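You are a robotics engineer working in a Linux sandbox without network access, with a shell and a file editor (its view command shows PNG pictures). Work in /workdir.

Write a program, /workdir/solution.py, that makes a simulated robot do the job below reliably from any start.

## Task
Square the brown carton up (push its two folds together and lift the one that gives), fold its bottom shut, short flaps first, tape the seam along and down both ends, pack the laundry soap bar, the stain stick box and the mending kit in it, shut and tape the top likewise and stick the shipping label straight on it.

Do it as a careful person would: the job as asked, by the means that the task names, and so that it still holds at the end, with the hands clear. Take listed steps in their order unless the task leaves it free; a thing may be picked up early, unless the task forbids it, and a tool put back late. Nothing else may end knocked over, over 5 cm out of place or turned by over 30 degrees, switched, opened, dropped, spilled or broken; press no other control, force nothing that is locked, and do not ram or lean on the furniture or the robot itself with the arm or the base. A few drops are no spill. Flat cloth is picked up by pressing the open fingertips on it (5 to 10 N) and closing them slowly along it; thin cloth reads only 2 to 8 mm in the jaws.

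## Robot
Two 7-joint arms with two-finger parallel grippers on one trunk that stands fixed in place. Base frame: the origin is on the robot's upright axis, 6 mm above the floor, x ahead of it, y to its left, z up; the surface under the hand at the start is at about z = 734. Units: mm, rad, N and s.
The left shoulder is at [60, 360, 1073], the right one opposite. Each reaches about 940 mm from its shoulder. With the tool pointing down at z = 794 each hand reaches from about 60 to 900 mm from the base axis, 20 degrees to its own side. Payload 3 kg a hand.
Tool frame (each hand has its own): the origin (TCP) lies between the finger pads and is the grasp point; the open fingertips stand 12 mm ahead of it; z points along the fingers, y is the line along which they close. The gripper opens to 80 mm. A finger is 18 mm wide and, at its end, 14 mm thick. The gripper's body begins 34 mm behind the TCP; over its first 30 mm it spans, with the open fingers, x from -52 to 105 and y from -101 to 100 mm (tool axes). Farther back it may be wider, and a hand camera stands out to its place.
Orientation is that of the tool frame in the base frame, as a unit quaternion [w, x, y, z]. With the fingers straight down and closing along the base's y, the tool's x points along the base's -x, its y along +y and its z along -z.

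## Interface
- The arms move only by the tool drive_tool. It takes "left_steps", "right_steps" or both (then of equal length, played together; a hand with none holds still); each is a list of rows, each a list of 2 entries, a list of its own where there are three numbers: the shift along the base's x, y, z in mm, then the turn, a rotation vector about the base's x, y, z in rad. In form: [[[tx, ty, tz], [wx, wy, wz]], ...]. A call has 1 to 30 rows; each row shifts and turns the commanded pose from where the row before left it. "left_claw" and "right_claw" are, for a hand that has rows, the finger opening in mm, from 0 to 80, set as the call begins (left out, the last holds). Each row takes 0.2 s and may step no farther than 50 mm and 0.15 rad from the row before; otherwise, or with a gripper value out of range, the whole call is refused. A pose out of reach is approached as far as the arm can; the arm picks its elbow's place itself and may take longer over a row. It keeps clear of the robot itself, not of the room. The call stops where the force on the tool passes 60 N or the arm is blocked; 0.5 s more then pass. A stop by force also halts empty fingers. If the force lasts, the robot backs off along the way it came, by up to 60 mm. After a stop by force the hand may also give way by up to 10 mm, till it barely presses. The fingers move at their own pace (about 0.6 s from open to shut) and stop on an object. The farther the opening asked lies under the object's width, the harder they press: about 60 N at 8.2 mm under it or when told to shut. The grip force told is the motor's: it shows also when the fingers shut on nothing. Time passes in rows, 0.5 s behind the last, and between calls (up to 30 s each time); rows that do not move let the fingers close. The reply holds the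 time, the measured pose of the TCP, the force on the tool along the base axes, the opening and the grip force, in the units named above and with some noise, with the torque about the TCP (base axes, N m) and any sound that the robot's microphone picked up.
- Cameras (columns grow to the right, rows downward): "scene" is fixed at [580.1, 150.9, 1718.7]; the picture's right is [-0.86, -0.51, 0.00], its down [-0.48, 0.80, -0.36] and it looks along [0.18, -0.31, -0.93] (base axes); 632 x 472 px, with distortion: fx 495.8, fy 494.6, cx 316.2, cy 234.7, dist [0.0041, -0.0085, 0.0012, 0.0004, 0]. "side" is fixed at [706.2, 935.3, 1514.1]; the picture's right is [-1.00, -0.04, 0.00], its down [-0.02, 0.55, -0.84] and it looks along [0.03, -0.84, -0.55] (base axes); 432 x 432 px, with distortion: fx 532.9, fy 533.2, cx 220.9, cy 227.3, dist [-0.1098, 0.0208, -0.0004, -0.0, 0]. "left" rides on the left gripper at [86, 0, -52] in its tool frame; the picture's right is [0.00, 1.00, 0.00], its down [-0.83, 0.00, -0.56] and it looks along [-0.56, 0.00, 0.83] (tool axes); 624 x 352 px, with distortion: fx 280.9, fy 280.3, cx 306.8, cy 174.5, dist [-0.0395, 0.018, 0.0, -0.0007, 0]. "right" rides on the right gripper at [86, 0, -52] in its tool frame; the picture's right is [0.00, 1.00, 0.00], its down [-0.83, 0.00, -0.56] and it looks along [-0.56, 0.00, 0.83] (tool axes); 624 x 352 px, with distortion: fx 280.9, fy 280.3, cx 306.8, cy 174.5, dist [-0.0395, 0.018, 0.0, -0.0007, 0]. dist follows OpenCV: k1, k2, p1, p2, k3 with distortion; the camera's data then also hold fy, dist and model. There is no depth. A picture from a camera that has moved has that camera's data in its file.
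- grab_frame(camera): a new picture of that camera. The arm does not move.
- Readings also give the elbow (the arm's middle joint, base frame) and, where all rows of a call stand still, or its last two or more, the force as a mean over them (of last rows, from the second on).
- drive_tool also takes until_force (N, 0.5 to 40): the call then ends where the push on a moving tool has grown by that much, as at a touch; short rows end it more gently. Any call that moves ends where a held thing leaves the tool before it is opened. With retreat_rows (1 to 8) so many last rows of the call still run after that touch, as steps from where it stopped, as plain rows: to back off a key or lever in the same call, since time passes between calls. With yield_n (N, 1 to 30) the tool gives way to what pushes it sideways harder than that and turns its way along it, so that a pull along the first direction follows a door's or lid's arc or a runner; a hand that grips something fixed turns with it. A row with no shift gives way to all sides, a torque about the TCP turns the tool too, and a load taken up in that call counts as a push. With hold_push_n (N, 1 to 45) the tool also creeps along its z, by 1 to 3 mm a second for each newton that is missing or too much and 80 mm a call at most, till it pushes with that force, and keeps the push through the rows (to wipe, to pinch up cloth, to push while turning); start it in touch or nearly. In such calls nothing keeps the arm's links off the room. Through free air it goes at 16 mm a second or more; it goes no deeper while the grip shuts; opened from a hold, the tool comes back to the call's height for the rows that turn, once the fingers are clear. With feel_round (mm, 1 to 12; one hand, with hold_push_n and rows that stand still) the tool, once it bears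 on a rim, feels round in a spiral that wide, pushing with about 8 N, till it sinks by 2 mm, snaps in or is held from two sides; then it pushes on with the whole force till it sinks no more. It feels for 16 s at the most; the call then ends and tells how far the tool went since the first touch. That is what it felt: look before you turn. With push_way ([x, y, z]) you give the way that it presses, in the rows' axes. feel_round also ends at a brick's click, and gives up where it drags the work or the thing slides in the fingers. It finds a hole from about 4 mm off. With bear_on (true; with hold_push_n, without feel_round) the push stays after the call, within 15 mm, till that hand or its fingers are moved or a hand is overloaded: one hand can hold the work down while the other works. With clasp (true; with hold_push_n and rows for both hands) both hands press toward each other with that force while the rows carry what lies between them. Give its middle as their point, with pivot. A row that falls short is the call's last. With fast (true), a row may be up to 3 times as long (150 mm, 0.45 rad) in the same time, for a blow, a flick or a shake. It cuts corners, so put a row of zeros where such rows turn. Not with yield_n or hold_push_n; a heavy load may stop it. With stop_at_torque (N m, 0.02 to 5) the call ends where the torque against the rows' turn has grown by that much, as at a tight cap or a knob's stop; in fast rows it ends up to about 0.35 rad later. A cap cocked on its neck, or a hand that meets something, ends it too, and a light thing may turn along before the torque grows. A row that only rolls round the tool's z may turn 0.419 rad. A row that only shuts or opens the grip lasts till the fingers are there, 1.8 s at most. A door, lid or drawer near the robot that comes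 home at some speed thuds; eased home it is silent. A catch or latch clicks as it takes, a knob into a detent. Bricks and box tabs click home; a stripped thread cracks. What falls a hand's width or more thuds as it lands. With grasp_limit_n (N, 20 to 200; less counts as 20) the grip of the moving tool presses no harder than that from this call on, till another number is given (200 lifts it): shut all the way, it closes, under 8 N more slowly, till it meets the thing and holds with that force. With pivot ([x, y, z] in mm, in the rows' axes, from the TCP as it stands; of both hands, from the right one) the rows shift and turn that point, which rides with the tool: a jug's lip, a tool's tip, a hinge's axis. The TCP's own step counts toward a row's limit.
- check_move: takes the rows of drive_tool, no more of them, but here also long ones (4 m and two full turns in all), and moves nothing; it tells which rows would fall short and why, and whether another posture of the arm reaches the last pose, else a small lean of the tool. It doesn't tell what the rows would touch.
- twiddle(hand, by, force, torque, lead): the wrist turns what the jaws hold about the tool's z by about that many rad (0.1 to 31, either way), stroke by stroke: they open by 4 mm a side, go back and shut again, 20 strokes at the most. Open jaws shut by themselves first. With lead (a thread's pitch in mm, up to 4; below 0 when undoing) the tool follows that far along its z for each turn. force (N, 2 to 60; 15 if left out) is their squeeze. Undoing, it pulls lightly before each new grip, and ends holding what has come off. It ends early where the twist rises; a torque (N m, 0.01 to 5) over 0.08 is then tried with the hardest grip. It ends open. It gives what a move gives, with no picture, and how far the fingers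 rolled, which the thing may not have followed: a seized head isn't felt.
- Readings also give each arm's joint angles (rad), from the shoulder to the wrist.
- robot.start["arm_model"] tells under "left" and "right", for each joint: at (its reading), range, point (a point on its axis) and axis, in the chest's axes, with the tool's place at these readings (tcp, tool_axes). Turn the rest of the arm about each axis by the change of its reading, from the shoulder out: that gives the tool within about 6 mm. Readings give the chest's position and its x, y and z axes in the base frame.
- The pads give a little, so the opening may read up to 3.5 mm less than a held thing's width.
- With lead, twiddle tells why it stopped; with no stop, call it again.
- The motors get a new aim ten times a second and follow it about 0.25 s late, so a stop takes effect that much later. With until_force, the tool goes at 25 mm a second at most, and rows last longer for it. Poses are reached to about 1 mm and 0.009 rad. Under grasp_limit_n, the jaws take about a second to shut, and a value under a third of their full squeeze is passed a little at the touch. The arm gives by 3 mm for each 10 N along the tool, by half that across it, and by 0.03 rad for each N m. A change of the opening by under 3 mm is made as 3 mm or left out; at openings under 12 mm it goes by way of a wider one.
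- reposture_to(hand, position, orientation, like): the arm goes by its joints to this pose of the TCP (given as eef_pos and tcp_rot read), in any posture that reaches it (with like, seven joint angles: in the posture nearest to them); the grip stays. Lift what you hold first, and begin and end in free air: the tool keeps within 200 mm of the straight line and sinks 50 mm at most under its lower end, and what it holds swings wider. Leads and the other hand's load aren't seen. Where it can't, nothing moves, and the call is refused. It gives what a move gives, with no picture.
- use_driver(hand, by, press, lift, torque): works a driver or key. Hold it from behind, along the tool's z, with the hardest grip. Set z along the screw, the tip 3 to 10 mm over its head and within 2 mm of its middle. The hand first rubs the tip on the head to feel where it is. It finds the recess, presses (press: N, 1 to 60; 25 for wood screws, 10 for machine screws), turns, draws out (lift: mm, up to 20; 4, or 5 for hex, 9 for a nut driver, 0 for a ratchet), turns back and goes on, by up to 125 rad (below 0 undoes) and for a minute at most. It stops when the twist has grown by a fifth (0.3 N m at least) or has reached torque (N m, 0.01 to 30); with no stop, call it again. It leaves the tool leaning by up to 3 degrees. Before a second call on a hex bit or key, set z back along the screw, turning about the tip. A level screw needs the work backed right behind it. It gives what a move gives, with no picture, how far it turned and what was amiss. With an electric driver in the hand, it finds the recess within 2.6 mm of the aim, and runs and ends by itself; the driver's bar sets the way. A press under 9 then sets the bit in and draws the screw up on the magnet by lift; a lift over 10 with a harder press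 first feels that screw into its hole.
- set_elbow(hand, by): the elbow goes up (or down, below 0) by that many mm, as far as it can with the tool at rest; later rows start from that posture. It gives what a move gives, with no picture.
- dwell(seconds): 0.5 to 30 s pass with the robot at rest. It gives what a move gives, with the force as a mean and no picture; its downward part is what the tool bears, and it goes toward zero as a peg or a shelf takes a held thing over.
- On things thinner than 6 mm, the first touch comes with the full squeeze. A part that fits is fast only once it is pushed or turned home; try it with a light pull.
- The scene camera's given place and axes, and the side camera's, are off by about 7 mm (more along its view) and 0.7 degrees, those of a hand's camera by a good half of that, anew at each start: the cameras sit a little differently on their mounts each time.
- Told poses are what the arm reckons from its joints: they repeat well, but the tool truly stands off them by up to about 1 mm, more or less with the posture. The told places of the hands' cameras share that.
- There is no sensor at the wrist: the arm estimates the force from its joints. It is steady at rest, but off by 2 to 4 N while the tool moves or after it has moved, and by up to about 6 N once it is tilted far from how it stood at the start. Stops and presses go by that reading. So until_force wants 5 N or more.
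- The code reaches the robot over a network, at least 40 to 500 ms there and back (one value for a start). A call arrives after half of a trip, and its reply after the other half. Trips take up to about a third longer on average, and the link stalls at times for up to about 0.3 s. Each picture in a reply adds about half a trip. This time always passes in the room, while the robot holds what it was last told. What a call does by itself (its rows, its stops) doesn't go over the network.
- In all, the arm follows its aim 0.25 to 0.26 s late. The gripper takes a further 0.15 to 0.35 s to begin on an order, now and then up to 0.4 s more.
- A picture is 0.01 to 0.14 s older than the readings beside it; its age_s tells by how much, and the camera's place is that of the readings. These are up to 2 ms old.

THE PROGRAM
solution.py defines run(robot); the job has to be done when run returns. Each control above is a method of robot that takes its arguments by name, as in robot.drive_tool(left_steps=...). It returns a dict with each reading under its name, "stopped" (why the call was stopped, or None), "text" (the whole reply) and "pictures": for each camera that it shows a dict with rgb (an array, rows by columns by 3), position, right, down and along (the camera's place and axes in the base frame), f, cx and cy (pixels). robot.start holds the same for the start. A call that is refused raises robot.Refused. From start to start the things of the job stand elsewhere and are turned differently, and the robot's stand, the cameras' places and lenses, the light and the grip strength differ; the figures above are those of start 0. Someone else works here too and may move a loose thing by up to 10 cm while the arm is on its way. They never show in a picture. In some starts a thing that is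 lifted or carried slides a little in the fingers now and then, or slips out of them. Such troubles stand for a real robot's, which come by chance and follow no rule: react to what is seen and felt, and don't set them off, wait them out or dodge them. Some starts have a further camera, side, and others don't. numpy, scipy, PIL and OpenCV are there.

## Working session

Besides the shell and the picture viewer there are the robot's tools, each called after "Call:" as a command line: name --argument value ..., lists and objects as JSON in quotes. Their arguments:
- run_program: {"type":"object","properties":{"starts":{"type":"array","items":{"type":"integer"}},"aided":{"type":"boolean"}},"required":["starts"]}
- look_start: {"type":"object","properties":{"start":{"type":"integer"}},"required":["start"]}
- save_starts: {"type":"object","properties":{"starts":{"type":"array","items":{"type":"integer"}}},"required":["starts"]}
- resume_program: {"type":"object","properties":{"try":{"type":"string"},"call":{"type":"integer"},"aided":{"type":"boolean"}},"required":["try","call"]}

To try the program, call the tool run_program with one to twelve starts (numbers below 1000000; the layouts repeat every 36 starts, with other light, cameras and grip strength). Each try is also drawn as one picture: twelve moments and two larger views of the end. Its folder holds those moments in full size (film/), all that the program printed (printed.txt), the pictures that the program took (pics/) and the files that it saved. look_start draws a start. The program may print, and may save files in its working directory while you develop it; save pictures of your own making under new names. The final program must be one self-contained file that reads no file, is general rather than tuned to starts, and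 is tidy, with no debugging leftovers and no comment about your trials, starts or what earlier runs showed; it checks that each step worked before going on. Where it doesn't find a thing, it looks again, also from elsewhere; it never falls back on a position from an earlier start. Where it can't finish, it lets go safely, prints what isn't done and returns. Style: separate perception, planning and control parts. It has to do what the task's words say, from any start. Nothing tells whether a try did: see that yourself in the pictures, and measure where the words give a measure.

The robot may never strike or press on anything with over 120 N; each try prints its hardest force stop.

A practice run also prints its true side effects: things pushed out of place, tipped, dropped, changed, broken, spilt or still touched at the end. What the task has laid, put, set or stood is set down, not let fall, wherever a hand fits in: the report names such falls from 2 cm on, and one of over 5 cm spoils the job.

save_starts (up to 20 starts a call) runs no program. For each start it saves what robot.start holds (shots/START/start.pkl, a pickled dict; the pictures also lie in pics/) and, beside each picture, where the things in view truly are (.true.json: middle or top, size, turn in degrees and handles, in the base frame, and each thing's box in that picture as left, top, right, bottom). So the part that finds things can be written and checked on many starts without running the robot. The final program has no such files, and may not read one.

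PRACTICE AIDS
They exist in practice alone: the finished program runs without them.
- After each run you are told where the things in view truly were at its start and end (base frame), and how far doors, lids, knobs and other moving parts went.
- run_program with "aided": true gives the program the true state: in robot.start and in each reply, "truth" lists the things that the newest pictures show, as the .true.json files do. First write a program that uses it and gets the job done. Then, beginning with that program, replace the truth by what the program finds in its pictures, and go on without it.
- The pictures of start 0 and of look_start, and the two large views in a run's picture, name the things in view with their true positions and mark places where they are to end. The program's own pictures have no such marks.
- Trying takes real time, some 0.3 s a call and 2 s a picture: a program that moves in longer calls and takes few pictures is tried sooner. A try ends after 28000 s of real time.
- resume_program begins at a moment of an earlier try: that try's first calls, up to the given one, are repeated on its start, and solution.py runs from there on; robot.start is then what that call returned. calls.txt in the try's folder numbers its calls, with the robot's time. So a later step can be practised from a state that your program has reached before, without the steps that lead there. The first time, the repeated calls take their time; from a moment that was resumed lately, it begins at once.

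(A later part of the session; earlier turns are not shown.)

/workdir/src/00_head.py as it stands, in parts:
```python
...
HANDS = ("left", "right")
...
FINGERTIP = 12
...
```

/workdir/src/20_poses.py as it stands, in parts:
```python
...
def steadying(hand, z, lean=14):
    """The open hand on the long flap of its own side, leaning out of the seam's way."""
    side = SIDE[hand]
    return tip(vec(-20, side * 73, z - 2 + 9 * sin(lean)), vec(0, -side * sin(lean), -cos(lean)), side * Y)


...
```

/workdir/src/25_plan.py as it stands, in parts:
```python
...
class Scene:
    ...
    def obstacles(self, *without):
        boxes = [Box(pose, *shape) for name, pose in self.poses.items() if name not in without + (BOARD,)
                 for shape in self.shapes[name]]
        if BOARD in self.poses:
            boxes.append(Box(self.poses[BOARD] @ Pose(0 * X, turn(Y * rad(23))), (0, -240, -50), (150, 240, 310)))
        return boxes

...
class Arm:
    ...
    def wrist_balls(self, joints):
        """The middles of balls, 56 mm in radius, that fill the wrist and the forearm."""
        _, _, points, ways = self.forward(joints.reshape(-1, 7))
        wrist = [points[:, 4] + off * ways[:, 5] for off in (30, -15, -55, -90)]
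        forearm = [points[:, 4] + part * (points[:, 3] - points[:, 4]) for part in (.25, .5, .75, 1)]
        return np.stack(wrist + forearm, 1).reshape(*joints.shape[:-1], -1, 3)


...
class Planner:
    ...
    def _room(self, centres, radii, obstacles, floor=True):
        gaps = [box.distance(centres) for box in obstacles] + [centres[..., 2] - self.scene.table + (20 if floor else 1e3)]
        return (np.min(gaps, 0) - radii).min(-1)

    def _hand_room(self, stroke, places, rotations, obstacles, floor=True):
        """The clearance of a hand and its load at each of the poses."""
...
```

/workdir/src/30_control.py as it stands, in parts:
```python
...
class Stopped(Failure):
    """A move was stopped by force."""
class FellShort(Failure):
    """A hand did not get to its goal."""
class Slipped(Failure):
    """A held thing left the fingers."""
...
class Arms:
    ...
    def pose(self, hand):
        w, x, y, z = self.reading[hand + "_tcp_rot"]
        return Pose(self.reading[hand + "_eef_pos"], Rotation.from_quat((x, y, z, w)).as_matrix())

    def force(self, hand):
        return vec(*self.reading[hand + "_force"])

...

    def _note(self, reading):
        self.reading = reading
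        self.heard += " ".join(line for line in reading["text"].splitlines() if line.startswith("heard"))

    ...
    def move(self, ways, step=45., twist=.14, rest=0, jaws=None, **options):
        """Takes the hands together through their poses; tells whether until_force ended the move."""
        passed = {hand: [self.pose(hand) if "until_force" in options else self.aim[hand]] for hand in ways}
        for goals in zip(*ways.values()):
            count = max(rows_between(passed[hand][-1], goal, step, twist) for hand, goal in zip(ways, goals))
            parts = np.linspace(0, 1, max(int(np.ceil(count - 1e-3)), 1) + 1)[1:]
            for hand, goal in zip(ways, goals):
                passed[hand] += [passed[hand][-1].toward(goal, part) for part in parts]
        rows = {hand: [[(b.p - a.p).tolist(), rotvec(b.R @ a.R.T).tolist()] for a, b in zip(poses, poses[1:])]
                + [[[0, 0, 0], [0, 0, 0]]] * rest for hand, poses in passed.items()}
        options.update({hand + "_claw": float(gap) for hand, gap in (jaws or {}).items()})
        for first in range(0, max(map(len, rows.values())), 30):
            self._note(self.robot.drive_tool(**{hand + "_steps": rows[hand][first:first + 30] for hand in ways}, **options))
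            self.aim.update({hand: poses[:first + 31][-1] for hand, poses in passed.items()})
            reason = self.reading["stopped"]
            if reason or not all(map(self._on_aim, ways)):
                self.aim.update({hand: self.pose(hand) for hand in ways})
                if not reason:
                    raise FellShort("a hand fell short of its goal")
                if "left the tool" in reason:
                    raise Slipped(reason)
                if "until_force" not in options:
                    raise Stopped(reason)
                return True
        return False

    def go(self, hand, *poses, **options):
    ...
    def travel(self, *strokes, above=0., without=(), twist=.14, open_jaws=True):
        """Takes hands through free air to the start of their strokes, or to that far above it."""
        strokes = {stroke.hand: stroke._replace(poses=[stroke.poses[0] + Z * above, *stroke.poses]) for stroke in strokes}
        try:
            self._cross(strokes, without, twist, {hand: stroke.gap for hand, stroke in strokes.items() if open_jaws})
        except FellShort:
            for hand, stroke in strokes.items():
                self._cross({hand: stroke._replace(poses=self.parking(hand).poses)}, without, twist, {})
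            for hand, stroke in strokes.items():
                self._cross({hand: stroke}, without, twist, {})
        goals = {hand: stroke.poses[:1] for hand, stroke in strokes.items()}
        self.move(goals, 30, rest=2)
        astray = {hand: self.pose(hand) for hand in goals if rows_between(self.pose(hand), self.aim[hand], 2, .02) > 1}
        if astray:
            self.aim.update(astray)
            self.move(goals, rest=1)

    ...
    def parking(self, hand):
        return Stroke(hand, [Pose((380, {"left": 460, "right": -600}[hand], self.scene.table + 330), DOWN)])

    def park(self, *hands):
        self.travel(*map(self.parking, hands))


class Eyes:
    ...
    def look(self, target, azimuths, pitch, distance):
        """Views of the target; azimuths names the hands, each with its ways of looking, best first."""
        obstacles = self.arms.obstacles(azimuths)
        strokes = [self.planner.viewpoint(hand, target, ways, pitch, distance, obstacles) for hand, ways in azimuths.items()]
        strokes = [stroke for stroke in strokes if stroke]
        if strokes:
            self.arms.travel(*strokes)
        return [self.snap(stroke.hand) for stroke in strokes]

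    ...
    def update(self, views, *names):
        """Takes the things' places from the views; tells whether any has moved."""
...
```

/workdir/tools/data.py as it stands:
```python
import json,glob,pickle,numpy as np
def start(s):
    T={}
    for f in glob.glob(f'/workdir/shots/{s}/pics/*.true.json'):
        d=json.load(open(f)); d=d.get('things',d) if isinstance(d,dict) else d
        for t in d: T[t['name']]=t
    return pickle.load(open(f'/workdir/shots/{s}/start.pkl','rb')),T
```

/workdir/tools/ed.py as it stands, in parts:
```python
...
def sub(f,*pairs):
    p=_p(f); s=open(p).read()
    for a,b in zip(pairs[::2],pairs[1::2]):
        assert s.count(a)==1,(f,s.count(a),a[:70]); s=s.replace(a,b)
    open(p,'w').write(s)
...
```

```bash
cd /workdir && cat src/25_plan.py
```

```text
# ----------------------------------------------------------------------------
# Planning II: reach, clearance, and the choice of places and grips
# ----------------------------------------------------------------------------

NO_LOAD = np.zeros((0, 4))

# Poses that a hand (or, with no hand, a thing) goes through; load holds balls (x, y, z, radius) that go along.
Stroke = namedtuple("Stroke", "hand poses gap load", defaults=(80, NO_LOAD))
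Plan = namedtuple("Plan", "option strokes")

HAND_BALLS = np.array(
    [(0, y, -59, 22) for y in range(-80, 81, 20)] + [(0, y, -80, 30) for y in range(-72, 73, 36)]
    + [(x, y, -47, 10) for x in (-10, 10) for y in (-91, 91)]
    + [(-40, y, z, 13) for y in (-6, 6) for z in (-58, -72)]
    + [(95, 0, -69, 19), (60, 0, -82, 12), (-50, -50, -130, 18)] + [(0, 0, z, 44) for z in (-140, -175, -210, -240)], float)
GUN_BALLS = vec((39, 9, 29, 58), (100, -35, 29, 32), (135, -42, 29, 32), (-135, -18, 29, 22))
LABEL_BALLS = vec((-20, 0, 45, 25), (20, 0, 45, 25), (-20, 0, 90, 30), (20, 0, 90, 30))


def finger_balls(gap):
    return np.array([(0, side * (gap / 2 + out), z, radius) for side in (1, -1)
                     for out, z, radius in ((7, 4, 9), (8, -9, 9.5), (12, -25, 13))])


def carried(balls, pose):
    return np.c_[pose(balls[:, :3]), balls[:, 3]]


def edge_balls(size, bottom):
    """Points along the edges of a box whose middle lies over the origin."""
    corners = block(*[(-side / 2, side / 2) for side in size[:2]], (bottom, bottom + size[2]))
    points = np.vstack([np.linspace(a, b, int(np.linalg.norm(b - a) / 25) + 2)
                        for a, b in itertools.combinations(corners, 2) if np.count_nonzero(a - b) == 1])
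    return np.c_[points, np.full(len(points), 3.)]


class Box(namedtuple("Box", "pose low high rounding", defaults=(0,))):
    def distance(self, points):
        def outside(beyond):
            return np.linalg.norm(np.maximum(beyond, 0), axis=-1) + np.minimum(beyond.max(-1), 0)

        local = self.pose.local(points)
        beyond = np.maximum(self.low - local, local - self.high)
        return outside(np.stack([outside(beyond[..., :2]) - self.rounding, beyond[..., 2]], -1))


class Scene:
    """What is known of the table and the things on it."""

    def __init__(self):
        self.table = 740.
        self.top = None
        self.poses = {}
        self.shapes = {name: [(size * (-.5, -.5, 0), size * (.5, .5, 1))] for name, size in GOODS.items()}
        self.shapes[CARTON] = [((-HALF_TUBE, RIGHT_FOLD, 0), (HALF_TUBE, LEFT_FOLD, 14))]
        self.shapes[GUN] = [((-153, -30, 0), (0, -6, 47)), (GUN_HUB * (1, 1, 0), GUN_HUB, 54), ((50, -63, 0), (154, -18, 58))]
        self.shapes[LABEL] = [((-33, -60, 0), (85, 60, FEEDER_HEIGHT)), ((-57, -38, 70), (0, 38, 77))]

    def set_carton(self, pose, size):
        self.poses[CARTON] = pose
        self.shapes[CARTON] = [(np.multiply(size, (-.5, -.5, 0)), np.multiply(size, (.5, .5, 1)))]

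    def obstacles(self, *without):
        boxes = [Box(pose, *shape) for name, pose in self.poses.items() if name not in without + (BOARD,)
                 for shape in self.shapes[name]]
        if BOARD in self.poses:
            boxes.append(Box(self.poses[BOARD] @ Pose(0 * X, turn(Y * rad(23))), (0, -240, -50), (150, 240, 310)))
        return boxes

    def in_the_open(self, point):
        """Whether a point lies over the table, and not at or behind the board."""
        x, y, _ = self.poses[BOARD].local(point) if BOARD in self.poses else -X
        return self.overhang(Pose(point), (0, 0)) < 40 and (x < 0 or abs(y) > 300)

    def overhang(self, pose, size):
        """How far a corner of that footprint reaches over the table's edge; below 0 where none does."""
        corners = pose(block((-size[0] / 2, size[0] / 2), (-size[1] / 2, size[1] / 2), [0]))
        return -min(cv2.pointPolygonTest(self.top, (x, y), True) for x, y, _ in corners)


class Arm:
    """The kinematics of one arm, for many postures at once."""

    EASY = vec(.2, -.1, .1, 2.2, 0, 1, 0)

    def __init__(self, start, hand):
        model, chest = start["arm_model"][hand], Pose(start["chest position"], np.array(start["chest axes"]).T)
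        self.zero = np.array(model["at"])
        self.low, self.high = np.array(model["range"]).T
        self.points, self.axes = chest(model["point"]), np.array([chest.R @ unit(axis) for axis in model["axis"]])
        self.tool = chest @ Pose(model["tcp"], np.array(model["tool_axes"]).T)
        self.crosses = np.array([np.cross(np.eye(3), axis) for axis in self.axes])

    def forward(self, joints):
        """The tool's places and rotations, and a point on each joint's axis with that axis."""
        rotation, shift = np.tile(np.eye(3), (len(joints), 1, 1)), np.zeros((len(joints), 3))
        points, ways = np.empty((2, len(joints), 7, 3))
        for k, cross in enumerate(self.crosses):
            points[:, k], ways[:, k] = rotation @ self.points[k] + shift, rotation @ self.axes[k]
            angle = (joints[:, k] - self.zero[k])[:, None, None]
            rotation = rotation @ (np.eye(3) + np.sin(angle) * cross + (1 - np.cos(angle)) * (cross @ cross))
            shift = points[:, k] - rotation @ self.points[k]
        return rotation @ self.tool.p + shift, rotation @ self.tool.R, points, ways

    def solve(self, places, rotations, joints, rounds):
        """Postures for the poses, found from the given ones, and their slack; the last joint is left free."""
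        middle, half = (self.low + self.high) / 2, (self.high - self.low) / 2
        for left in range(rounds, -1, -1):
            tool, rotation, points, ways = self.forward(joints)
            miss = np.c_[(places - tool) / 300, rotvec(rotations @ rotation.transpose(0, 2, 1))]
            if not left:
                break
            rates = np.concatenate([np.cross(ways, tool[:, None] - points) / 300, ways], 2)
            jacobian = rates.transpose(0, 2, 1)
            ease = .4 * ((joints - middle) / half) ** 7 * (1, 1, 1, 1, 1, 1, 0) + .03 * (joints - self.EASY) * (1, 1, 1, 0, 0, 0, 0)
            ease = -ease[..., None] * (left > 4)
            step = (ease + rates @ np.linalg.solve(jacobian @ rates + 2e-3 * np.eye(6), miss[..., None] - jacobian @ ease))[..., 0]
            joints = joints + step / np.maximum(1, np.abs(step).max(1, keepdims=True) / .35)
            joints[:, :6] = np.clip(joints[:, :6], self.low[:6], self.high[:6])
        slack = np.minimum(joints - self.low - (0, 0, 0, .25, 0, 0, 0), self.high - joints)[:, :6].min(1)
        return joints, np.where(300 * np.linalg.norm(miss, axis=1) < 3, slack, -1)

    def roll_to(self, rotations, joints):
        """The postures with their last joint turned as near to the rotations as it can bring them."""
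        _, rotation, _, ways = self.forward(joints)
        rest = Rotation.from_matrix(rotations @ rotation.transpose(0, 2, 1)).as_quat()
        return joints + np.outer(wrap(2 * np.arctan2(np.sum(rest[:, :3] * ways[:, 6], 1), rest[:, 3])), np.eye(7)[6])

    def follow(self, places, rotations):
        """Postures along each of several ways, and the least slack to a joint's limit on each."""
        postures, slack = self._follow_from(self.EASY, places, rotations)
        for twist in (1.5, -1.5):
            tight = np.flatnonzero(slack < .15)
            if len(tight):
                others, gained = self._follow_from(self.EASY + twist * np.eye(7)[4], places[tight], rotations[tight])
                better = gained > slack[tight] + .1
                postures[tight[better]], slack[tight[better]] = others[better], gained[better]
        return postures, slack

    def _follow_from(self, seed, places, rotations):
        joints, postures, slacks = np.tile(seed, (len(places), 1)), [], []
        for k in range(places.shape[1]):
            joints, slack = self.solve(places[:, k], rotations[:, k], self.roll_to(rotations[:, k], joints), 14 if k else 30)
            postures.append(joints)
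            slacks.append(slack)
        postures = np.stack(postures, 1)
        roll = postures[:, :, 6]
        off_middle = (roll.min(1) + roll.max(1) - self.low[6] - self.high[6]) / 2
        roll += (wrap(off_middle) - off_middle)[:, None]
        return postures, np.min(slacks + [roll.min(1) - self.low[6], self.high[6] - roll.max(1)], 0)

    def wrist_balls(self, joints):
        """The middles of balls, 56 mm in radius, that fill the wrist and the forearm."""
        _, _, points, ways = self.forward(joints.reshape(-1, 7))
        wrist = [points[:, 4] + off * ways[:, 5] for off in (30, -15, -55, -90)]
        forearm = [points[:, 4] + part * (points[:, 3] - points[:, 4]) for part in (.25, .5, .75, 1)]
        return np.stack(wrist + forearm, 1).reshape(*joints.shape[:-1], -1, 3)


def stacked(ways):
    return np.array([[pose.p for pose in way] for way in ways]), np.array([[pose.R for pose in way] for way in ways])


def shortfall(value, wanted):
    """A cost that grows as a value falls short of what is wanted, without bound below 0."""
    return np.where(value > 0, 3 * np.maximum(1 - value / wanted, 0) ** 2, np.inf)


class Planner:
    """Chooses, among the ways of doing a step, one within reach and clear of the other things."""

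    TUBE = vec(2 * HALF_TUBE, 2 * HALF_LONG, 2 * HALF_WIDE)
    STANDING = vec(2 * HALF_LONG, 2 * HALF_WIDE, OPEN_HEIGHT)

    def __init__(self, start, scene):
        self.arms = {hand: Arm(start, hand) for hand in HANDS}
        self.scene = scene

    def _room(self, centres, radii, obstacles, floor=True):
        gaps = [box.distance(centres) for box in obstacles] + [centres[..., 2] - self.scene.table + (20 if floor else 1e3)]
        return (np.min(gaps, 0) - radii).min(-1)

    def _hand_room(self, stroke, places, rotations, obstacles, floor=True):
        """The clearance of a hand and its load at each of the poses."""
        def centres(balls):
            return places[..., None, :] + balls[:, :3] @ np.swapaxes(rotations, -1, -2)

        if stroke.hand is None:
            return self._room(centres(stroke.load), stroke.load[:, 3], obstacles, floor=False)
        light = np.r_[finger_balls(stroke.gap), stroke.load]
        return np.minimum(self._room(centres(light), light[:, 3], obstacles, floor=False),
                          self._room(centres(HAND_BALLS), HAND_BALLS[:, 3], obstacles, floor))

    def _arm_cost(self, strokes, obstacles):
        costs = np.zeros(len(strokes))
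        for hand, arm in self.arms.items():
            own = [k for k, stroke in enumerate(strokes) if stroke.hand == hand]
            if own:
                postures, slack = arm.follow(*stacked([strokes[k].poses for k in own]))
                room = self._room(arm.wrist_balls(postures), 62, obstacles).min(1)
                costs[own] = shortfall(slack - .03, .4) + shortfall(room, 25)
        return costs

    def choose(self, options, strokes_of, obstacles, cost_of=lambda option: 0, room=20, least=0):
        """The option that costs least, counting tight clearance and tight reach, as a plan; or None."""
        options = list(options)
        costs = np.array([cost_of(option) for option in options], float)
        plans = {k: strokes_of(options[k]) for k in np.flatnonzero(np.isfinite(costs))}

        def charge(batch, cost_of_strokes):
            for number in range(len(plans[batch[0]])):
                batch = [k for k in batch if np.isfinite(costs[k])]
                if batch:
                    costs[batch] += cost_of_strokes([plans[k][number] for k in batch])

        def hand_cost(strokes):
            ways = stacked([stroke.poses for stroke in strokes])
            return shortfall(self._hand_room(strokes[0], *ways, obstacles).min(1) - least, room)

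        if plans:
            charge(list(plans), hand_cost)
        order, done, best = np.argsort(costs), 0, np.inf
        while done < len(order) and costs[order[done]] < best - .3:
            charge(order[done:done + 150], lambda strokes: self._arm_cost(strokes, obstacles))
            done += 150
            best = costs[order[:done]].min()
        if not np.isfinite(best):
            return None
        winner = order[np.argmin(costs[order[:done]])]
        return Plan(options[winner], plans[winner])

    def _body_room(self, stroke, postures, obstacles):
        """The clearance of the hand, its load and the arm in each of the postures."""
        arm = self.arms[stroke.hand]
        places, rotations, _, _ = arm.forward(postures)
        return np.min([self._hand_room(stroke, places, rotations, obstacles), places[:, 2] - self.scene.table - FINGERTIP,
                       self._room(arm.wrist_balls(postures), 56, obstacles)], 0)

    def route(self, stroke, start, joints, obstacles):
        """A way up, across and down to the stroke's first pose, and the posture wanted before going down.

        The way across is lifted to clear the things, and bent toward the shoulder to stay within reach.
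        """
        arm, goal = self.arms[stroke.hand], stroke.poses[0]
        wanted = arm.follow(*stacked([stroke.poses]))[0][0, 0]
        parts = np.r_[0, 0, np.linspace(0, 1, 13), 1, 1]
        seeds = joints + np.outer(parts, wanted - joints)
        rotations = arm.forward(seeds)[1]
        rotations[:3], rotations[-3:] = start.R, goal.R
        lifts, bends = np.array(list(itertools.product(range(0, 401, 25), (0, 60, 140))), float).T
        line = start.p + np.outer(parts, goal.p - start.p)
        inward = np.outer(np.sqrt(4 * parts * (1 - parts)), unit((arm.points[1] - line.mean(0)) * (1, 1, 0)))
        places = line + bends[:, None, None] * inward
        places[:, 2:-2, 2] = np.maximum(places[:, 2:-2, 2], min(start.p[2], goal.p[2]) + lifts[:, None])
        places[:, [1, -2]] = (places[:, [0, -1]] + places[:, [2, -3]]) / 2
        postures, slack = arm.solve(places.reshape(-1, 3), np.tile(rotations, (len(lifts), 1, 1)), np.tile(seeds, (len(lifts), 1)), 20)
        room = self._body_room(stroke, postures, obstacles).reshape(len(lifts), -1)
        postures, slack = postures.reshape(len(lifts), -1, 7), slack.reshape(len(lifts), -1)
        sweep = np.linalg.norm((goal.p - start.p)[:2]) + 100 * np.linalg.norm(rotvec(goal.R @ start.R.T))
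        needed = np.minimum(30, np.minimum(room[0, 0] + .3 * sweep * parts, room[0, -1] + .3 * sweep * (1 - parts)))
        cost = (lifts + bends) / 400 + np.maximum(needed - room, 0).max(1) / 15 + np.maximum(-room, 0).max(1)
        best = np.argmin(cost + 3 * (slack < 0).sum(1) + .3 * (slack < .1).sum(1))
        return [Pose(p, R) for p, R in zip(places[best, 2:-2], rotations[2:-2])], postures[best, -3]

    def can_swing(self, stroke, joints, wanted, obstacles):
        """Whether the arm can go by its joints from one posture to the other without touching anything."""
        room = self._body_room(stroke, np.linspace(joints, wanted, 15), obstacles)
        return room.min() > min(25, room[0] - 3, room[-1] - 3)

    def viewpoint(self, hand, target, azimuths, pitch, distance, obstacles):
< truncated lines 273-313 >
...    shift, x, slide = option
            pose = carton @ Pose(shift)
            shifting = 1 + np.linalg.norm(shift) / 150 + shortfall(80 - self.scene.overhang(pose @ middle, sheet), 50)
            return abs(x) / 40 + slide / 150 + (shifting if shift.any() else 0)

        return self.choose(itertools.product(shifts, (0, -12, 12), (100, 130, 160)), strokes_of,
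                           self.scene.obstacles(CARTON, *without), cost_of, room=10, least=5)

    def making_room(self):
        """The fewest loose things that have to be moved aside for squaring, and the plan for squaring then."""
        shifts = [vec(x, y, 0) for x in range(-120, 41, 20) for y in range(-60, 21, 10)]
        for count in range(5):
            for without in itertools.combinations((GUN, *GOODS), count):
                plan = self.squaring(shifts, without)
                if plan:
                    return without, plan
        raise Failure("there is no room to square the carton")

    def room_left_by(self, name, pose, strokes):
        """The clearance that a thing at that pose leaves to the strokes."""
        boxes = [Box(pose, *shape) for shape in self.scene.shapes[name]]
        return min(self._hand_room(stroke, *stacked([stroke.poses]), boxes, floor=False).min() for stroke in strokes)

    def _places(self, yaws, reach=(120, 150), pitch=30):
        """Poses on the table round the carton's present place."""
        x, y, _ = self.scene.poses[CARTON].p
        return [flat(x + dx, y + dy, self.scene.table, rad(yaw)) for dx in np.arange(-reach[0], reach[0] + 1, pitch)
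                for dy in np.arange(-reach[1], reach[1] + 1, pitch) for yaw in yaws]

    def _place_cost(self, pose, size):
        return (shortfall(22 - self.scene.overhang(pose, size), 35)
                + np.linalg.norm(pose.p - self.scene.poses[CARTON].p) / 600)

    def _footprint(self, *poses):
        return Stroke(None, poses, load=edge_balls(self.STANDING * (1, 1, 0), 20))

    def _distance(self, hand, point):
        return np.linalg.norm((point - self.arms[hand].points[1])[:2])

    def short_flap_facing(self, hand, pose):
        """A hand that has far to reach turns its camera away, so as to lean toward the robot."""
        return -1 if self._distance(hand, pose(X * SIDE[hand] * 130)) > 690 else 1

    def _short_flap_strokes(self, pose, height):
        return [Stroke(hand, [pose @ on_short_flap(hand, self.short_flap_facing(hand, pose), height, angle)
                              for angle in (-20, 90, 165)]) for hand in HANDS]

    def _tumble_strokes(self, start, goal, size, way, contact, roll):
        middles = tumbling(start, goal, size, way, 0)[::2]
        grip = Pose(contact, turn(Y * rad(roll)))
        return [Stroke(None, middles[1:], load=edge_balls(size, -size[2] / 2))] + [
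            Stroke(hand, [middle @ grip @ clasping(hand, size[1] / 2 + off)
                          for middle, off in zip(middles[:1] + middles + middles[-1:], (20, 0, 0, 0, 0, 20))], 30)
            for hand in HANDS]

    TUBE_GRIPS = [(1, vec(-22, 0, 50), -45), (1, vec(-25, 0, 55), -75)]

    def standing_up(self):
        """How the tube is clasped by its end walls and where it is stood, bottom up."""
        tube = self.scene.poses[CARTON]

        def strokes_of(option):
            return (self._tumble_strokes(tube, option[0], self.TUBE, *option[1:])
                    + self._short_flap_strokes(option[0] @ flat(0, 0, 0, np.pi / 2), OPEN_HEIGHT))

        goals = self._places((-10, 0, 15, 30), (80, 80), 40) + [tube]
        return self.choose([(goal, *grip) for goal in goals for grip in self.TUBE_GRIPS], strokes_of, self.scene.obstacles(CARTON),
                           lambda o: self._place_cost(o[0], self.TUBE[::-1]) + abs(o[0].yaw))

    FLIP_CONTACTS = (vec(-35, 0, 55), vec(-40, 0, 40))

    def flipping(self, half, way=None):
        """One of the two quarter turns, clasped by the long walls, that turn the carton over."""
        start, size = self.scene.poses[CARTON], self.STANDING[::-1] if half else self.STANDING
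        goals = self._places((-10, 0, 10), (60, 30)) + [start]
        options = [(goal, sense, self.FLIP_CONTACTS[half] * (sense, 1, 1), roll - 45 * sense)
                   for goal in goals for sense in ([way] if way else (1, -1)) for roll in (-45, -20, 0)]
        return self.choose(options, lambda o: self._tumble_strokes(start, o[0], size, *o[1:]),
                           self.scene.obstacles(CARTON), lambda o: self._place_cost(o[0], size[::-1]))

    def tape_stroke(self, carton, height, hold):
        way = TAPE_APPROACH + TAPE_UP[-1:] + TAPE_ALONG + TAPE_DOWN[-1:] + TAPE_LEAVE
        poses = [(carton + Z * height) @ gun_at(*station) @ hold for station in way]
        return Stroke("right", poses, 22, carried(GUN_BALLS, hold.inverse()))

    def gun_grip(self):
        """How the gun is held; the plan's option is the hand's pose in the gun's frame."""
        gun = self.scene.poses[GUN]
        holds = {holding_gun(back, lean): lean / 25 for back, lean in ((0, 0), (0, 7), (0, 13), (22, 22), (26, 32))}
        return self.choose(holds, lambda hold: [Stroke("right", [gun @ hold + Z * up for up in (90, 0, 150)], 56)],
                           self.scene.obstacles(GUN), holds.get)

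    def gun_aside(self, strokes):
        """Where the gun can lie, within reach, without hindering the strokes."""
        gun, hold = self.scene.poses[GUN], self.gun_grip_apart()[0]
        places = [flat(*gun.p + (x, y, 0), yaw) for x in range(-100, 41, 20) for y in range(-260, -19, 20) for yaw in (0, gun.yaw)]

        def cost_of(place):
            return (np.linalg.norm(place.p - gun.p) / 200 + shortfall(self.room_left_by(GUN, place, strokes) - 10, 25)
                    + shortfall(-self.scene.overhang(place, (180, 120)), 20))

        return self.choose(places, lambda place: [Stroke("right", [place @ hold], 56, carried(GUN_BALLS, hold.inverse()))],
                           self.scene.obstacles(GUN), cost_of)

    def taping_place(self, height):
        """Where the carton stands, seam toward the robot, to have its long flaps shut and taped."""
        hold, grip = self.gun_grip_apart()

        def strokes_of(pose):
            strokes = [self._footprint(pose), self.tape_stroke(pose, height, hold),
                       Stroke("left", [pose @ straddling(height), pose @ steadying("left", height)])]
            strokes += [Stroke(hand, [pose @ on_long_flap(hand, height, angle) for angle in (-20, 95)], 60) for hand in HANDS]
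            if height == OPEN_HEIGHT:
                return strokes + self._tumble_strokes(pose, flat(*pose.p, 0), self.STANDING, 1, self.FLIP_CONTACTS[0], -65)[1:]
            return strokes + [Stroke("left", [(pose + Z * height) @ step for step in laying(0)[::6]], 0)]

        def cost_of(pose):
            return self._place_cost(pose, self.STANDING) + shortfall(self._room_beside(pose, height + 50, grip), 20)

        return self.choose(self._places((-10, 0, 10, 20, 30, 40)), strokes_of, self.scene.obstacles(CARTON), cost_of)

    def gun_grip_apart(self):
        carton = self.scene.poses.pop(CARTON)
        plan = self.gun_grip()
        self.scene.poses[CARTON] = carton
        if plan is None:
            raise Failure("the tape gun is out of reach")
        return plan.option, plan.strokes[0]

    def _room_beside(self, carton, height, stroke):
        box = Box(carton, (-HALF_LONG, -HALF_WIDE, 0), (HALF_LONG, HALF_WIDE, height))
        return self._hand_room(stroke, *stacked([stroke.poses]), [box]).min()

    def packing_place(self):
        """Where the open carton stands to be packed and have its short flaps folded, and which hand packs."""
        goods = [self.scene.poses[name].p + 20 * Z for name in GOODS if name in self.scene.poses]

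        def strokes_of(option):
            pose, hand = option
            return ([self._footprint(pose)] + self._short_flap_strokes(pose, SHUT_HEIGHT)
                    + [Stroke(hand, [pose @ step for count in (0, 1) for step in stowing(STICK, count, hand)[::5]], 50)])

        def cost_of(option):
            pose, hand = option
            box = Box(pose, -self.STANDING * (.5, .5, 0), self.STANDING * (.5, .5, 1))
            return (self._place_cost(pose, self.STANDING) + abs(pose.yaw - np.pi / 2) / 2
                    + shortfall(770 - self._distance(hand, pose.p), 10) + shortfall(960 - self._distance("left", pose.p), 10)
                    + sum(shortfall(box.distance(good), 170) + max(self._distance(hand, good) - 790, 0) / 150
                          + max(110 - box.distance(good + 150 * unit(self.arms[hand].points[1] - good)), 0) / 100 for good in goods))

        return self.choose(itertools.product(self._places((75, 90, 105, 120)), HANDS), strokes_of, self.scene.obstacles(CARTON), cost_of)

    def turning(self, goal, height):
        """How the carton, pinched by a long flap, is slid and turned to the goal."""
        start, obstacles = self.scene.poses[CARTON], self.scene.obstacles(CARTON)
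        nearer = wrap(goal.yaw - start.yaw, np.pi)

        def way_of(via, angle):
            turned = [flat(*via.p, start.yaw + part * angle) for part in np.linspace(0, 1, 9)]
            return [start] + turned + [Pose(goal.p, turned[-1].R)]

        def strokes_of(option):
            way, hand, side, facing = option
            return [Stroke(hand, [pose @ pinching_flap(side, facing, height) for pose in way], 50)]

        def cost_of(way):
            detour = np.linalg.norm(way[1].p - start.p) + np.linalg.norm(way[1].p - goal.p)
            return detour / 400 + shortfall(60 - max(self.scene.overhang(pose, self.STANDING) for pose in way[1::2]), 60)

        for angle in (nearer, nearer - np.copysign(np.pi, nearer)):
            ways = [way_of(via, angle) for via in self._places([0], (100, 140), 20)]
            plan = self.choose(ways, lambda way: [self._footprint(*way[1:-1])], obstacles, cost_of)
            for hand in ("right", "left") if plan else ():
                pinch = self.choose(itertools.product([plan.option], [hand], (1, -1), (1, -1)), strokes_of, obstacles)
                if pinch:
                    return pinch
        return None

    # How a good is gripped: from which end, at what lean of the hand, and with how much play in the jaws.
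    GRIPS = {name: [(end, lean, play) for lean in leans for end in (0, np.pi) for play in (20, 12)]
             for name, leans in ((SOAP, (20, 12, 4)), (STICK, (20,)), (KIT, (20, 12, 6)))}

    def _grip_stroke(self, hand, name, pose, end, lean, play):
        pose = pose @ flat(0, 0, 0, end)
        way = [eyeing_good(name)] + [holding_good(name, lean) + Z * up for up in (40, 0)]
        return Stroke(hand, [pose @ step for step in way], GOODS[name][1] + play)

    def good_grip(self, hand, name):
        return self.choose(self.GRIPS[name], lambda o: [self._grip_stroke(hand, name, self.scene.poses[name], *o)],
                           self.scene.obstacles(name), lambda o: -o[1] / 15 - o[2] / 20, room=10, least=4)

    def dragging_free(self, packer, name):
        """How a good that the packing hand cannot take is drawn to where it can."""
        return self._dragging(name, self.GRIPS[name][::2], lambda pose, grip: [self._grip_stroke(packer, name, pose, *grip)],
                              lambda pose, grip: -grip[1] / 30)

    def dragging_aside(self, name, strokes):
        """How a good is drawn out of the way of the strokes."""
        return self._dragging(name, [None], lambda pose, _: [],
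                              lambda pose, _: shortfall(self.room_left_by(name, pose, strokes) - 12, 10))

    def _dragging(self, name, variants, strokes_there, cost_there):
        """The good is drawn straight if that will do, else turned on its way; at last it may nudge the other goods along."""
        pose, size = self.scene.poses[name], GOODS[name]
        outline = edge_balls(size * (1, 1, 0), 10)

        def strokes_of(option):
            goal, variant = option
            return [Stroke(None, [pose.toward(goal, part) for part in np.linspace(.2, 1, 5)], load=outline)] + strokes_there(goal, variant)

        def cost_of(option):
            goal, variant = option
            return np.linalg.norm(goal.p - pose.p) / 80 + cost_there(goal, variant) + shortfall(-self.scene.overhang(goal, size), 15)

        def press_of(option):
            hand, yaw, lean, off = option
            spot = pose(off, 0, size[2])
            press = pose.inverse() @ pressing(spot, yaw, sin(lean) * unit((spot - self.arms[hand].points[1]) * (1, 1, 0)))
            return [Stroke(hand, [pose.toward(plan.option[0], part) @ press for part in (0, .5, 1)], 14)]

        places = [pose.p + length * vec(cos(way), sin(way), 0) for length in range(30, 271, 30) for way in range(0, 360, 15)]
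        presses = list(itertools.product(HANDS, range(-180, 180, 20), (0, 13), (0, -24, 24)))
        for without, turns in itertools.product(([name], GOODS), ([0], [-.7, .7])):
            goals = [flat(*place, pose.yaw + angle) for place in places for angle in turns]
            obstacles = self.scene.obstacles(*without)
            plan = self.choose(itertools.product(goals, variants), strokes_of, obstacles, cost_of, room=18)
            press = plan and self.choose(presses, press_of, obstacles, lambda o: abs(o[1]) / 300 + o[2] / 10 + abs(o[3]) / 30)
            if press:
                return Plan(plan.option[0], press.strokes)
        return None

    def label_spot(self):
        return self.scene.poses[CARTON] @ Pose((0, 44, SHUT_HEIGHT))

    def labelling(self):
        """How far the left hand is swung aside as it peels and lays the label."""
        def strokes_of(swing):
            return [Stroke("left", [self.scene.poses[LABEL] @ pose for pose in peeling(swing)]
                           + [self.label_spot() @ pose for pose in laying(swing)], 24)]

        return self.choose(range(-45, 46, 15), strokes_of, self.scene.obstacles(CARTON, LABEL), lambda swing: abs(swing) / 60)

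    def steadying_beside(self, obstacles):
        """Where the right hand holds the shut carton down while the left one is over it."""
        top = self.scene.poses[CARTON] + Z * SHUT_HEIGHT
        return self.choose(itertools.product(range(20, 101, 40), (30, 45, 60)),
                           lambda o: [Stroke("right", [top @ (steadying("right", up, o[1]) + o[0] * X) for up in (40, 0)])],
                           obstacles, room=60)

    def smoothing(self, label):
        """Which hand presses the laid label down, piece by piece."""
        def strokes_of(option):
            hand, lean = option
            slant = sin(lean) * unit(-label.local(self.arms[hand].points[1]) * (1, 1, 0))
            return [Stroke(hand, [label @ pressing(X * x, 0, slant) for x in (38, 0, -25, -45)], 24)]

        return self.choose(itertools.product(HANDS, (0, 15)), strokes_of, self.scene.obstacles(CARTON), lambda o: o[1] / 15)
```

```bash
cd /workdir && grep -n "gun\|GUN\|TAPE" src/20_poses.py; grep -n "def gun_at" -A22 src/20_poses.py; grep -n "def holding_gun" -A6 src/20_poses.py; grep -n "^SEARCH" -A4 src/*.py
```

```text
96:def holding_gun(back, lean):
97:    return Pose(GUN_GRASP - back * X, axes(vec(sin(lean), 0, -cos(lean)), -X))
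100:def gun_at(x, z, tilt, y=0.):
101:    """The gun with its roller at that point, its handle tilted from upright toward the near end."""
103:    return Pose(vec(x, y, z) - rotation @ GUN_ROLLER, rotation)
106:# The roller's way: x, height over the shut top, the gun's tilt and, where it is off the seam, y.
107:TAPE_APPROACH = [(100, 60, 0, -200), (150, 40, 0, -100), (150, 30, 0), (147, -45, 0)]
108:TAPE_PRESS = [(x, -45, 0) for x in range(136, 113, -2)]
109:TAPE_UP = [(125, -45, 0), (125, -5, 0), (127, 3, 10), (124, 7, 20), (115, 7, 25), (86, 7, 25)]
110:TAPE_ALONG = [(-20, 7, 40), (-120, 7, 40)]
111:TAPE_ROUND = [(-135, 7, 41), (-141, 1, 42), (-140, -6, 43)]
112:TAPE_DOWN = [(-129, -7, 45), (-128, -19, 51), (-128, -30, 55), (-128, -47, 56)]
113:TAPE_CUT = [(-130, -47, tilt) for tilt in (41, 37, 33, 29)]
114:TAPE_LEAVE = [(-160, -35, 38), (-160, 41, 20), (-160, 50, 20, -200)]
100:def gun_at(x, z, tilt, y=0.):
101-    """The gun with its roller at that point, its handle tilted from upright toward the near end."""
102-    rotation = turn(-Y * rad(tilt)) @ np.c_[-Z, X, -Y]
103-    return Pose(vec(x, y, z) - rotation @ GUN_ROLLER, rotation)
104-
105-
106-# The roller's way: x, height over the shut top, the gun's tilt and, where it is off the seam, y.
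107-TAPE_APPROACH = [(100, 60, 0, -200), (150, 40, 0, -100), (150, 30, 0), (147, -45, 0)]
108-TAPE_PRESS = [(x, -45, 0) for x in range(136, 113, -2)]
109-TAPE_UP = [(125, -45, 0), (125, -5, 0), (127, 3, 10), (124, 7, 20), (115, 7, 25), (86, 7, 25)]
110-TAPE_ALONG = [(-20, 7, 40), (-120, 7, 40)]
111-TAPE_ROUND = [(-135, 7, 41), (-141, 1, 42), (-140, -6, 43)]
112-TAPE_DOWN = [(-129, -7, 45), (-128, -19, 51), (-128, -30, 55), (-128, -47, 56)]
113-TAPE_CUT = [(-130, -47, tilt) for tilt in (41, 37, 33, 29)]
114-TAPE_LEAVE = [(-160, -35, 38), (-160, 41, 20), (-160, 50, 20, -200)]
115-
116-
117-def pinching_label(x, z, slope, swing):
118-    """The fingers on the faces of the label's sloping end, the hand swung aside in that end's plane."""
119-    return tip(vec(x, 0, z), vec(cos(slope), 0, -sin(slope)) * cos(swing) + Y * sin(swing), Y)
120-
121-
122-def peeling(swing):
96:def holding_gun(back, lean):
97-    return Pose(GUN_GRASP - back * X, axes(vec(sin(lean), 0, -cos(lean)), -X))
98-
99-
100-def gun_at(x, z, tilt, y=0.):
101-    """The gun with its roller at that point, its handle tilted from upright toward the near end."""
102-    rotation = turn(-Y * rad(tilt)) @ np.c_[-Z, X, -Y]
src/20_poses.py:188:SEARCH = [((0, 0), 0, 70, 330), ((0, 0), -50, 60, 380), ((0, 0), 50, 60, 380), ((-150, 0), 0, 85, 420),
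src/20_poses.py-189-          ((0, 200), 0, 70, 420), ((0, -200), 0, 70, 420), ((150, 0), -20, 60, 420)]
src/20_poses.py-190-
src/20_poses.py-191-
src/20_poses.py-192-def viewing(target, azimuth, pitch, distance):
```

```bash
cd /workdir && grep -n "parking\|\.park(" src/*.py | cut -c1-170; sed -n 273,313p src/25_plan.py; cat tools/ed.py | head -30
```

```text
src/30_control.py:182:                self._cross({hand: stroke._replace(poses=self.parking(hand).poses)}, without, twist, {})
src/30_control.py:200:    def parking(self, hand):
src/30_control.py:204:        self.travel(*map(self.parking, hands))
src/30_control.py:306:        self.arms.park(*set(HANDS) - {hand})
src/30_control.py:337:        self.arms.park("left")
src/40_job.py:52:        arms.travel(stroke, *[arms.parking(other) for other in HANDS if other != hand], above=40)
src/40_job.py:125:            arms.travel(left if angle < 90 else arms.parking("left"), right, above=50)
src/40_job.py:185:        self.arms.travel(stroke, *[self.arms.parking(other) for other in HANDS if other != hand], above=55)
src/40_job.py:293:        arms.travel(Stroke("left", [top @ straddling(0), top @ steadying("left", 0)]), arms.parking("right"), above=95)
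src/40_job.py:354:        arms.travel(plan.strokes[0]._replace(gap=80), *[arms.parking(other) for other in HANDS if other != hand])
src/40_job.py:458:            arms.travel(stroke, arms.parking("right"))
src/40_job.py:486:        arms.travel(stroke, *[arms.parking(hand) for hand in HANDS if hand != stroke.hand], above=45)
src/40_job.py:493:        self.arms.park(*HANDS)
        """A stroke to where the hand's camera sees the target, or None; earlier azimuths are preferred."""
        plan = self.choose(itertools.product(range(len(azimuths)), (0, 12, -12, 24), (1, 1.2, 1.45)),
                           lambda o: [Stroke(hand, [viewing(target, azimuths[o[0]], pitch + o[1], distance * o[2])])],
                           obstacles, lambda o: o[0] / 4 + abs(o[1]) / 30 + 2 * o[2], room=50)
        return plan and plan.strokes[0]

    def table_touch(self, is_bare):
        """Where a hand can feel the table's height."""
        spots = [pose for pose in self._places([0], (200, 400), 40)
                 if self.scene.overhang(pose, (70, 70)) < 0 and is_bare(pose(block((-25, 0, 25), (-25, 0, 25), [0])))]
        return self.choose(itertools.product(HANDS, spots), lambda o: [Stroke(o[0], [pressing(o[1].p, 0)], 14)],
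                           self.scene.obstacles(), lambda o: self._distance(o[0], o[1].p) / 500, least=12)

    def dragging_carton(self, shift):
        """The press on the flat carton by which it is drawn along the table."""
        carton = self.scene.poses[CARTON]
        plan = self.choose(itertools.product(HANDS, range(-120, 61, 30)),
                           lambda o: [Stroke(o[0], [carton @ pressing(vec(0, -60, 14) + part * shift, o[1]) for part in (0, 1)], 50)],
                           self.scene.obstacles(CARTON), lambda o: abs(o[1]) / 200)
        return plan and Plan(carton @ Pose(shift), plan.strokes)

    def _squaring_strokes(self, carton, x, slide):
        stages = [raising(x, 2, slide, 16)] + [raising(x, angle, slide) for angle in (15, 33, 45, 60, 80)]
        tube = carton @ Pose(-Y * slide)
        return [Stroke("left", [carton @ stage["left"] for stage in stages] + [tube @ backing(x, 100)], 36),
                Stroke("right", [carton @ stage["right"] for stage in stages] + [tube @ racking(x, 135)])]

    def squaring(self, shifts, without=()):
        """How far the flat carton is shifted first, where the hands push its folds, and how far it slides as it opens."""
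        carton = self.scene.poses[CARTON]
        sheet, middle = vec(2 * HALF_TUBE, LEFT_FOLD - RIGHT_FOLD, 0), Pose(Y * (LEFT_FOLD + RIGHT_FOLD) / 2)

        def strokes_of(option):
            shift, x, slide = option
            tube = carton @ Pose(shift - Y * slide)
            return ([Stroke(None, [carton @ Pose(part * shift) @ middle for part in (.5, 1)], load=edge_balls(sheet - (10, 10, 0), 10))]
                    + self._squaring_strokes(carton @ Pose(shift), x, slide)
                    + self._tumble_strokes(tube, tube, self.TUBE, *self.TUBE_GRIPS[0]))

        def cost_of(option):
            shift, x, slide = option
import glob
def _p(f):
    g=glob.glob(f'/workdir/src/{f}*'); return g[0] if g and '/' not in f else '/workdir/'+f
def sub(f,*pairs):
    p=_p(f); s=open(p).read()
    for a,b in zip(pairs[::2],pairs[1::2]):
        assert s.count(a)==1,(f,s.count(a),a[:70]); s=s.replace(a,b)
    open(p,'w').write(s)
def cut(f,a,b,new):
    p=_p(f); s=open(p).read(); assert s.count(a)==1,(f,s.count(a),a)
    i=s.index(a); j=len(s) if b is None else s.index(b,i+len(a)); open(p,'w').write(s[:i]+new+s[j:])
```

```bash
cd /workdir && ./py - <<'E'
from ed import *
sub('30_control',
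'''            if reason or not all(map(self._on_aim, ways)):
                self.aim.update({hand: self.pose(hand) for hand in ways})
                if not reason:
                    raise FellShort("a hand fell short of its goal")
                if "left the tool" in reason:
                    raise Slipped(reason)
                if "until_force" not in options:
                    raise Stopped(reason)
                return True
        return False
''','''            if reason:
                self.aim.update({hand: self.pose(hand) for hand in HANDS})
                if "left the tool" in reason:
                    raise Slipped(reason)
                if "until_force" not in options:
                    raise Stopped(reason)
                return True
            if not all(map(self._on_aim, ways)):
                self.aim.update({hand: self.pose(hand) for hand in ways})
                if "out of reach" in self.reading["text"]:
                    raise FellShort("a hand fell short of its goal")
        return False
''',
'''    def _note(self, reading):''','''    def idle(self):
        """The hands that neither hold nor press anything."""
        return [hand for hand in HANDS if self.reading[hand + "_grasp_force"] < 3 and np.linalg.norm(self.force(hand)) < 9]

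    def _note(self, reading):''',
'''        """Takes hands through free air to the start of their strokes, or to that far above it."""
        strokes = {stroke.hand: stroke._replace(poses=[stroke.poses[0] + Z * above, *stroke.poses]) for stroke in strokes}
''','''        """Takes hands through free air to the start of their strokes, or that far above it; an idle hand makes way."""
        strokes = {stroke.hand: stroke._replace(poses=[stroke.poses[0] + Z * above, *stroke.poses]) for stroke in strokes}
        for hand in self.idle():
            if np.linalg.norm(self.aim[hand].p - self.parking(hand).poses[0].p) > 30:
                strokes.setdefault(hand, self.parking(hand))
''',
'''        obstacles = self.arms.obstacles(azimuths)''','''        obstacles = self.arms.obstacles([*azimuths, *self.arms.idle()])''',
'''        self.arms.park(*set(HANDS) - {hand})
''','',
'''        self.arms.park("left")
''','',
'''    def park(self, *hands):
        self.travel(*map(self.parking, hands))''','''    def park(self):
        self.travel(*map(self.parking, HANDS))''')
sub('40_job',
'arms.travel(stroke, *[arms.parking(other) for other in HANDS if other != hand], above=40)','arms.travel(stroke, above=40)',
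'arms.travel(left if angle < 90 else arms.parking("left"), right, above=50)','arms.travel(*[left] * (angle < 90), right, above=50)',
'self.arms.travel(stroke, *[self.arms.parking(other) for other in HANDS if other != hand], above=55)','self.arms.travel(stroke, above=55)',
'top @ steadying("left", 0)]), arms.parking("right"), above=95)','top @ steadying("left", 0)]), above=95)',
'arms.travel(plan.strokes[0]._replace(gap=80), *[arms.parking(other) for other in HANDS if other != hand])','arms.travel(plan.strokes[0]._replace(gap=80))',
'arms.travel(stroke, arms.parking("right"))','arms.travel(stroke)',
'arms.travel(stroke, *[arms.parking(hand) for hand in HANDS if hand != stroke.hand], above=45)','arms.travel(stroke, above=45)',
'self.arms.park(*HANDS)','self.arms.park()')
sub('40_job','arms.travel(*[left] * (angle < 90), right, above=50)','arms.travel(*([left, right] if angle < 90 else [right]), above=50)')
sub('20_poses','TAPE_APPROACH = [(100, 60, 0, -200), (150, 40, 0, -100), (150, 30, 0), (147, -45, 0)]','TAPE_APPROACH = [(70, -45, 0, -210), (158, -45, 0, -140), (158, -45, 0), (147, -45, 0)]',
'TAPE_LEAVE = [(-160, -35, 38), (-160, 41, 20), (-160, 50, 20, -200)]','TAPE_LEAVE = [(-160, -35, 38), (-165, -20, 32), (-165, -20, 32, -140), (-60, -20, 20, -210)]')
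sub('25_plan','''        return np.min([self._hand_room(stroke, places, rotations, obstacles), places[:, 2] - self.scene.table - FINGERTIP,
                       self._room(arm.wrist_balls(postures), 56, obstacles)], 0)''',
'''        low = np.r_[[(0, 0, 0, FINGERTIP)], stroke.load]
        heights = places[:, 2:] + rotations[:, 2] @ low[:, :3].T - low[:, 3] - self.scene.table
        return np.min([self._hand_room(stroke, places, rotations, obstacles), heights.min(1),
                       self._room(arm.wrist_balls(postures), 56, obstacles)], 0)''')
E
sed -n 1,60p tools/pp.py | cut -c1-200; grep -n "park(" dev/*.py | head
```

```text
import sys,time; sys.path[:0]=['/workdir/tools']
from data import *
for f in ('00_head','10_vision','20_poses','25_plan'): exec(open(f'/workdir/src/{f}.py').read())
np.set_printoptions(precision=2,suppress=True,linewidth=170)
import os; WHY=int(os.environ.get('WHY',0)); exec(open('/workdir/dev/why.py').read())
LAY=pickle.load(open('/workdir/dev/layouts.pkl','rb'))
def setup(s):
    st,T=start(s); l=LAY[s]; sc=Scene(); sc.table=l['table']; sc.top=l['top']
    sc.poses={CARTON:flat(*l['carton']),GUN:flat(*l['gun']),LABEL:flat(*l['label']),BOARD:flat(*l['board']),**{n:flat(*v) for n,v in l['goods'].items()}}
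    for n in (CARTON,LABEL): sc.poses[n]=flat(*sc.poses[n].p,wrap(sc.poses[n].yaw,np.pi))
    return sc,Planner(st,sc)
def rate(P,plan,obs):
    if plan is None: return 'NONE'
    sl=[];ro=[]
    for s in plan.strokes:
        p,R=stacked([s.poses]); ro.append(P._hand_room(s,p,R,obs).min())
        if s.hand: q,m=P.arms[s.hand].follow(p,R); sl.append(m[0]); ro.append(P._room(P.arms[s.hand].wrist_balls(q),56,obs).min())
    return '' if min(sl)>.24 and min(ro)>9 else f'[{min(sl):.2f} {min(ro):.0f}]'.replace('0.','.')
ps=lambda p:f'{p.p[0]:.0f},{p.p[1]:.0f},{np.degrees(p.yaw):.0f}'
def test(s):
    sc,P=setup(s); o=[f'{s:2d}']; t0=time.time(); ob=lambda *a: sc.obstacles(CARTON,*a)
    try:
        wo,q=P.making_room(); o+=['sq',str(q.option[0][:2]),str(q.option[1:]),*[w[:4].upper() for w in wo],rate(P,q,ob(*wo))]
        for n in wo:
            if n==GUN: sc.poses[n]=P.gun_aside(q.strokes).option
            else: sc.poses[n]=P.dragging_aside(n,q.strokes).option
        if q.option[0].any(): d=P.dragging_carton(q.option[0]); o+=['d'+d.strokes[0].hand[0],rate(P,d,ob())]
        c=sc.poses[CARTON]; sc.set_carton(c@Pose(q.option[0]-Y*(q.option[2]-10)),P.TUBE)
        q=P.standing_up(); o+=['up',rate(P,q,ob())]; sc.set_carton(q.option[0]@flat(0,0,0,np.pi/2),P.STANDING)
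        q=P.taping_place(OPEN_HEIGHT); o+=['T',rate(P,q,ob())]; T=q.option; o+=[ps(T)]
        q=P.turning(T,OPEN_HEIGHT); o+=['t',rate(P,q,ob())]; sc.set_carton(T,P.STANDING)
        q=P.gun_grip(); o+=['g',rate(P,q,sc.obstacles(GUN)),f'{np.degrees(np.arcsin(q.option.R[0,2])):.0f}']
        q=P.flipping(0); o+=['f',rate(P,q,ob())]; sc.set_carton(q.option[0],P.STANDING[::-1])
        q=P.flipping(1,q.option[1]); o+=[rate(P,q,ob())]; sc.set_carton(q.option[0],P.STANDING)
        q=P.packing_place(); o+=['P',rate(P,q,ob())]; T,h=q.option; o+=[h[0].upper()]
        q=P.turning(T,SHUT_HEIGHT); o+=['t',rate(P,q,ob())]; sc.set_carton(T,P.STANDING)
        left=list(GOODS)
        while left:
            c=[n for n in left if n!=KIT or len(left)==1]
            n=next((n for n in c if P.good_grip(h,n)),None)
            if n: o+=[n[:1]+rate(P,P.good_grip(h,n),sc.obstacles(n))]
            else:
                n=c[0]; q=P.dragging_free(h,n); o+=[n[:1]+'DRAG'+rate(P,q,sc.obstacles(n))]
            left.remove(n); del sc.poses[n]
        q=P.taping_place(SHUT_HEIGHT); o+=['T',rate(P,q,ob())]; T=q.option
        q=P.turning(T,SHUT_HEIGHT); o+=['t',rate(P,q,ob())]; sc.set_carton(T,P.STANDING)
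        q=P.labelling(); o+=['L',rate(P,q,ob(LABEL))]; o+=[str(q.option)]; q=P.smoothing(P.label_spot()); o+=['s',q.option[0][0],rate(P,q,ob())]
    except (AttributeError,Failure) as e: o+=['!!',str(e)[:30]]
    return ' '.join(x for x in o if x)+f' {time.time()-t0:.0f}s'
if __name__=='__main__':
    from multiprocessing import Pool
    with Pool(1 if WHY else 2) as p:
        for l in p.imap(test,[int(a) for a in sys.argv[1:]] or range(36)): print(l,flush=True)
```

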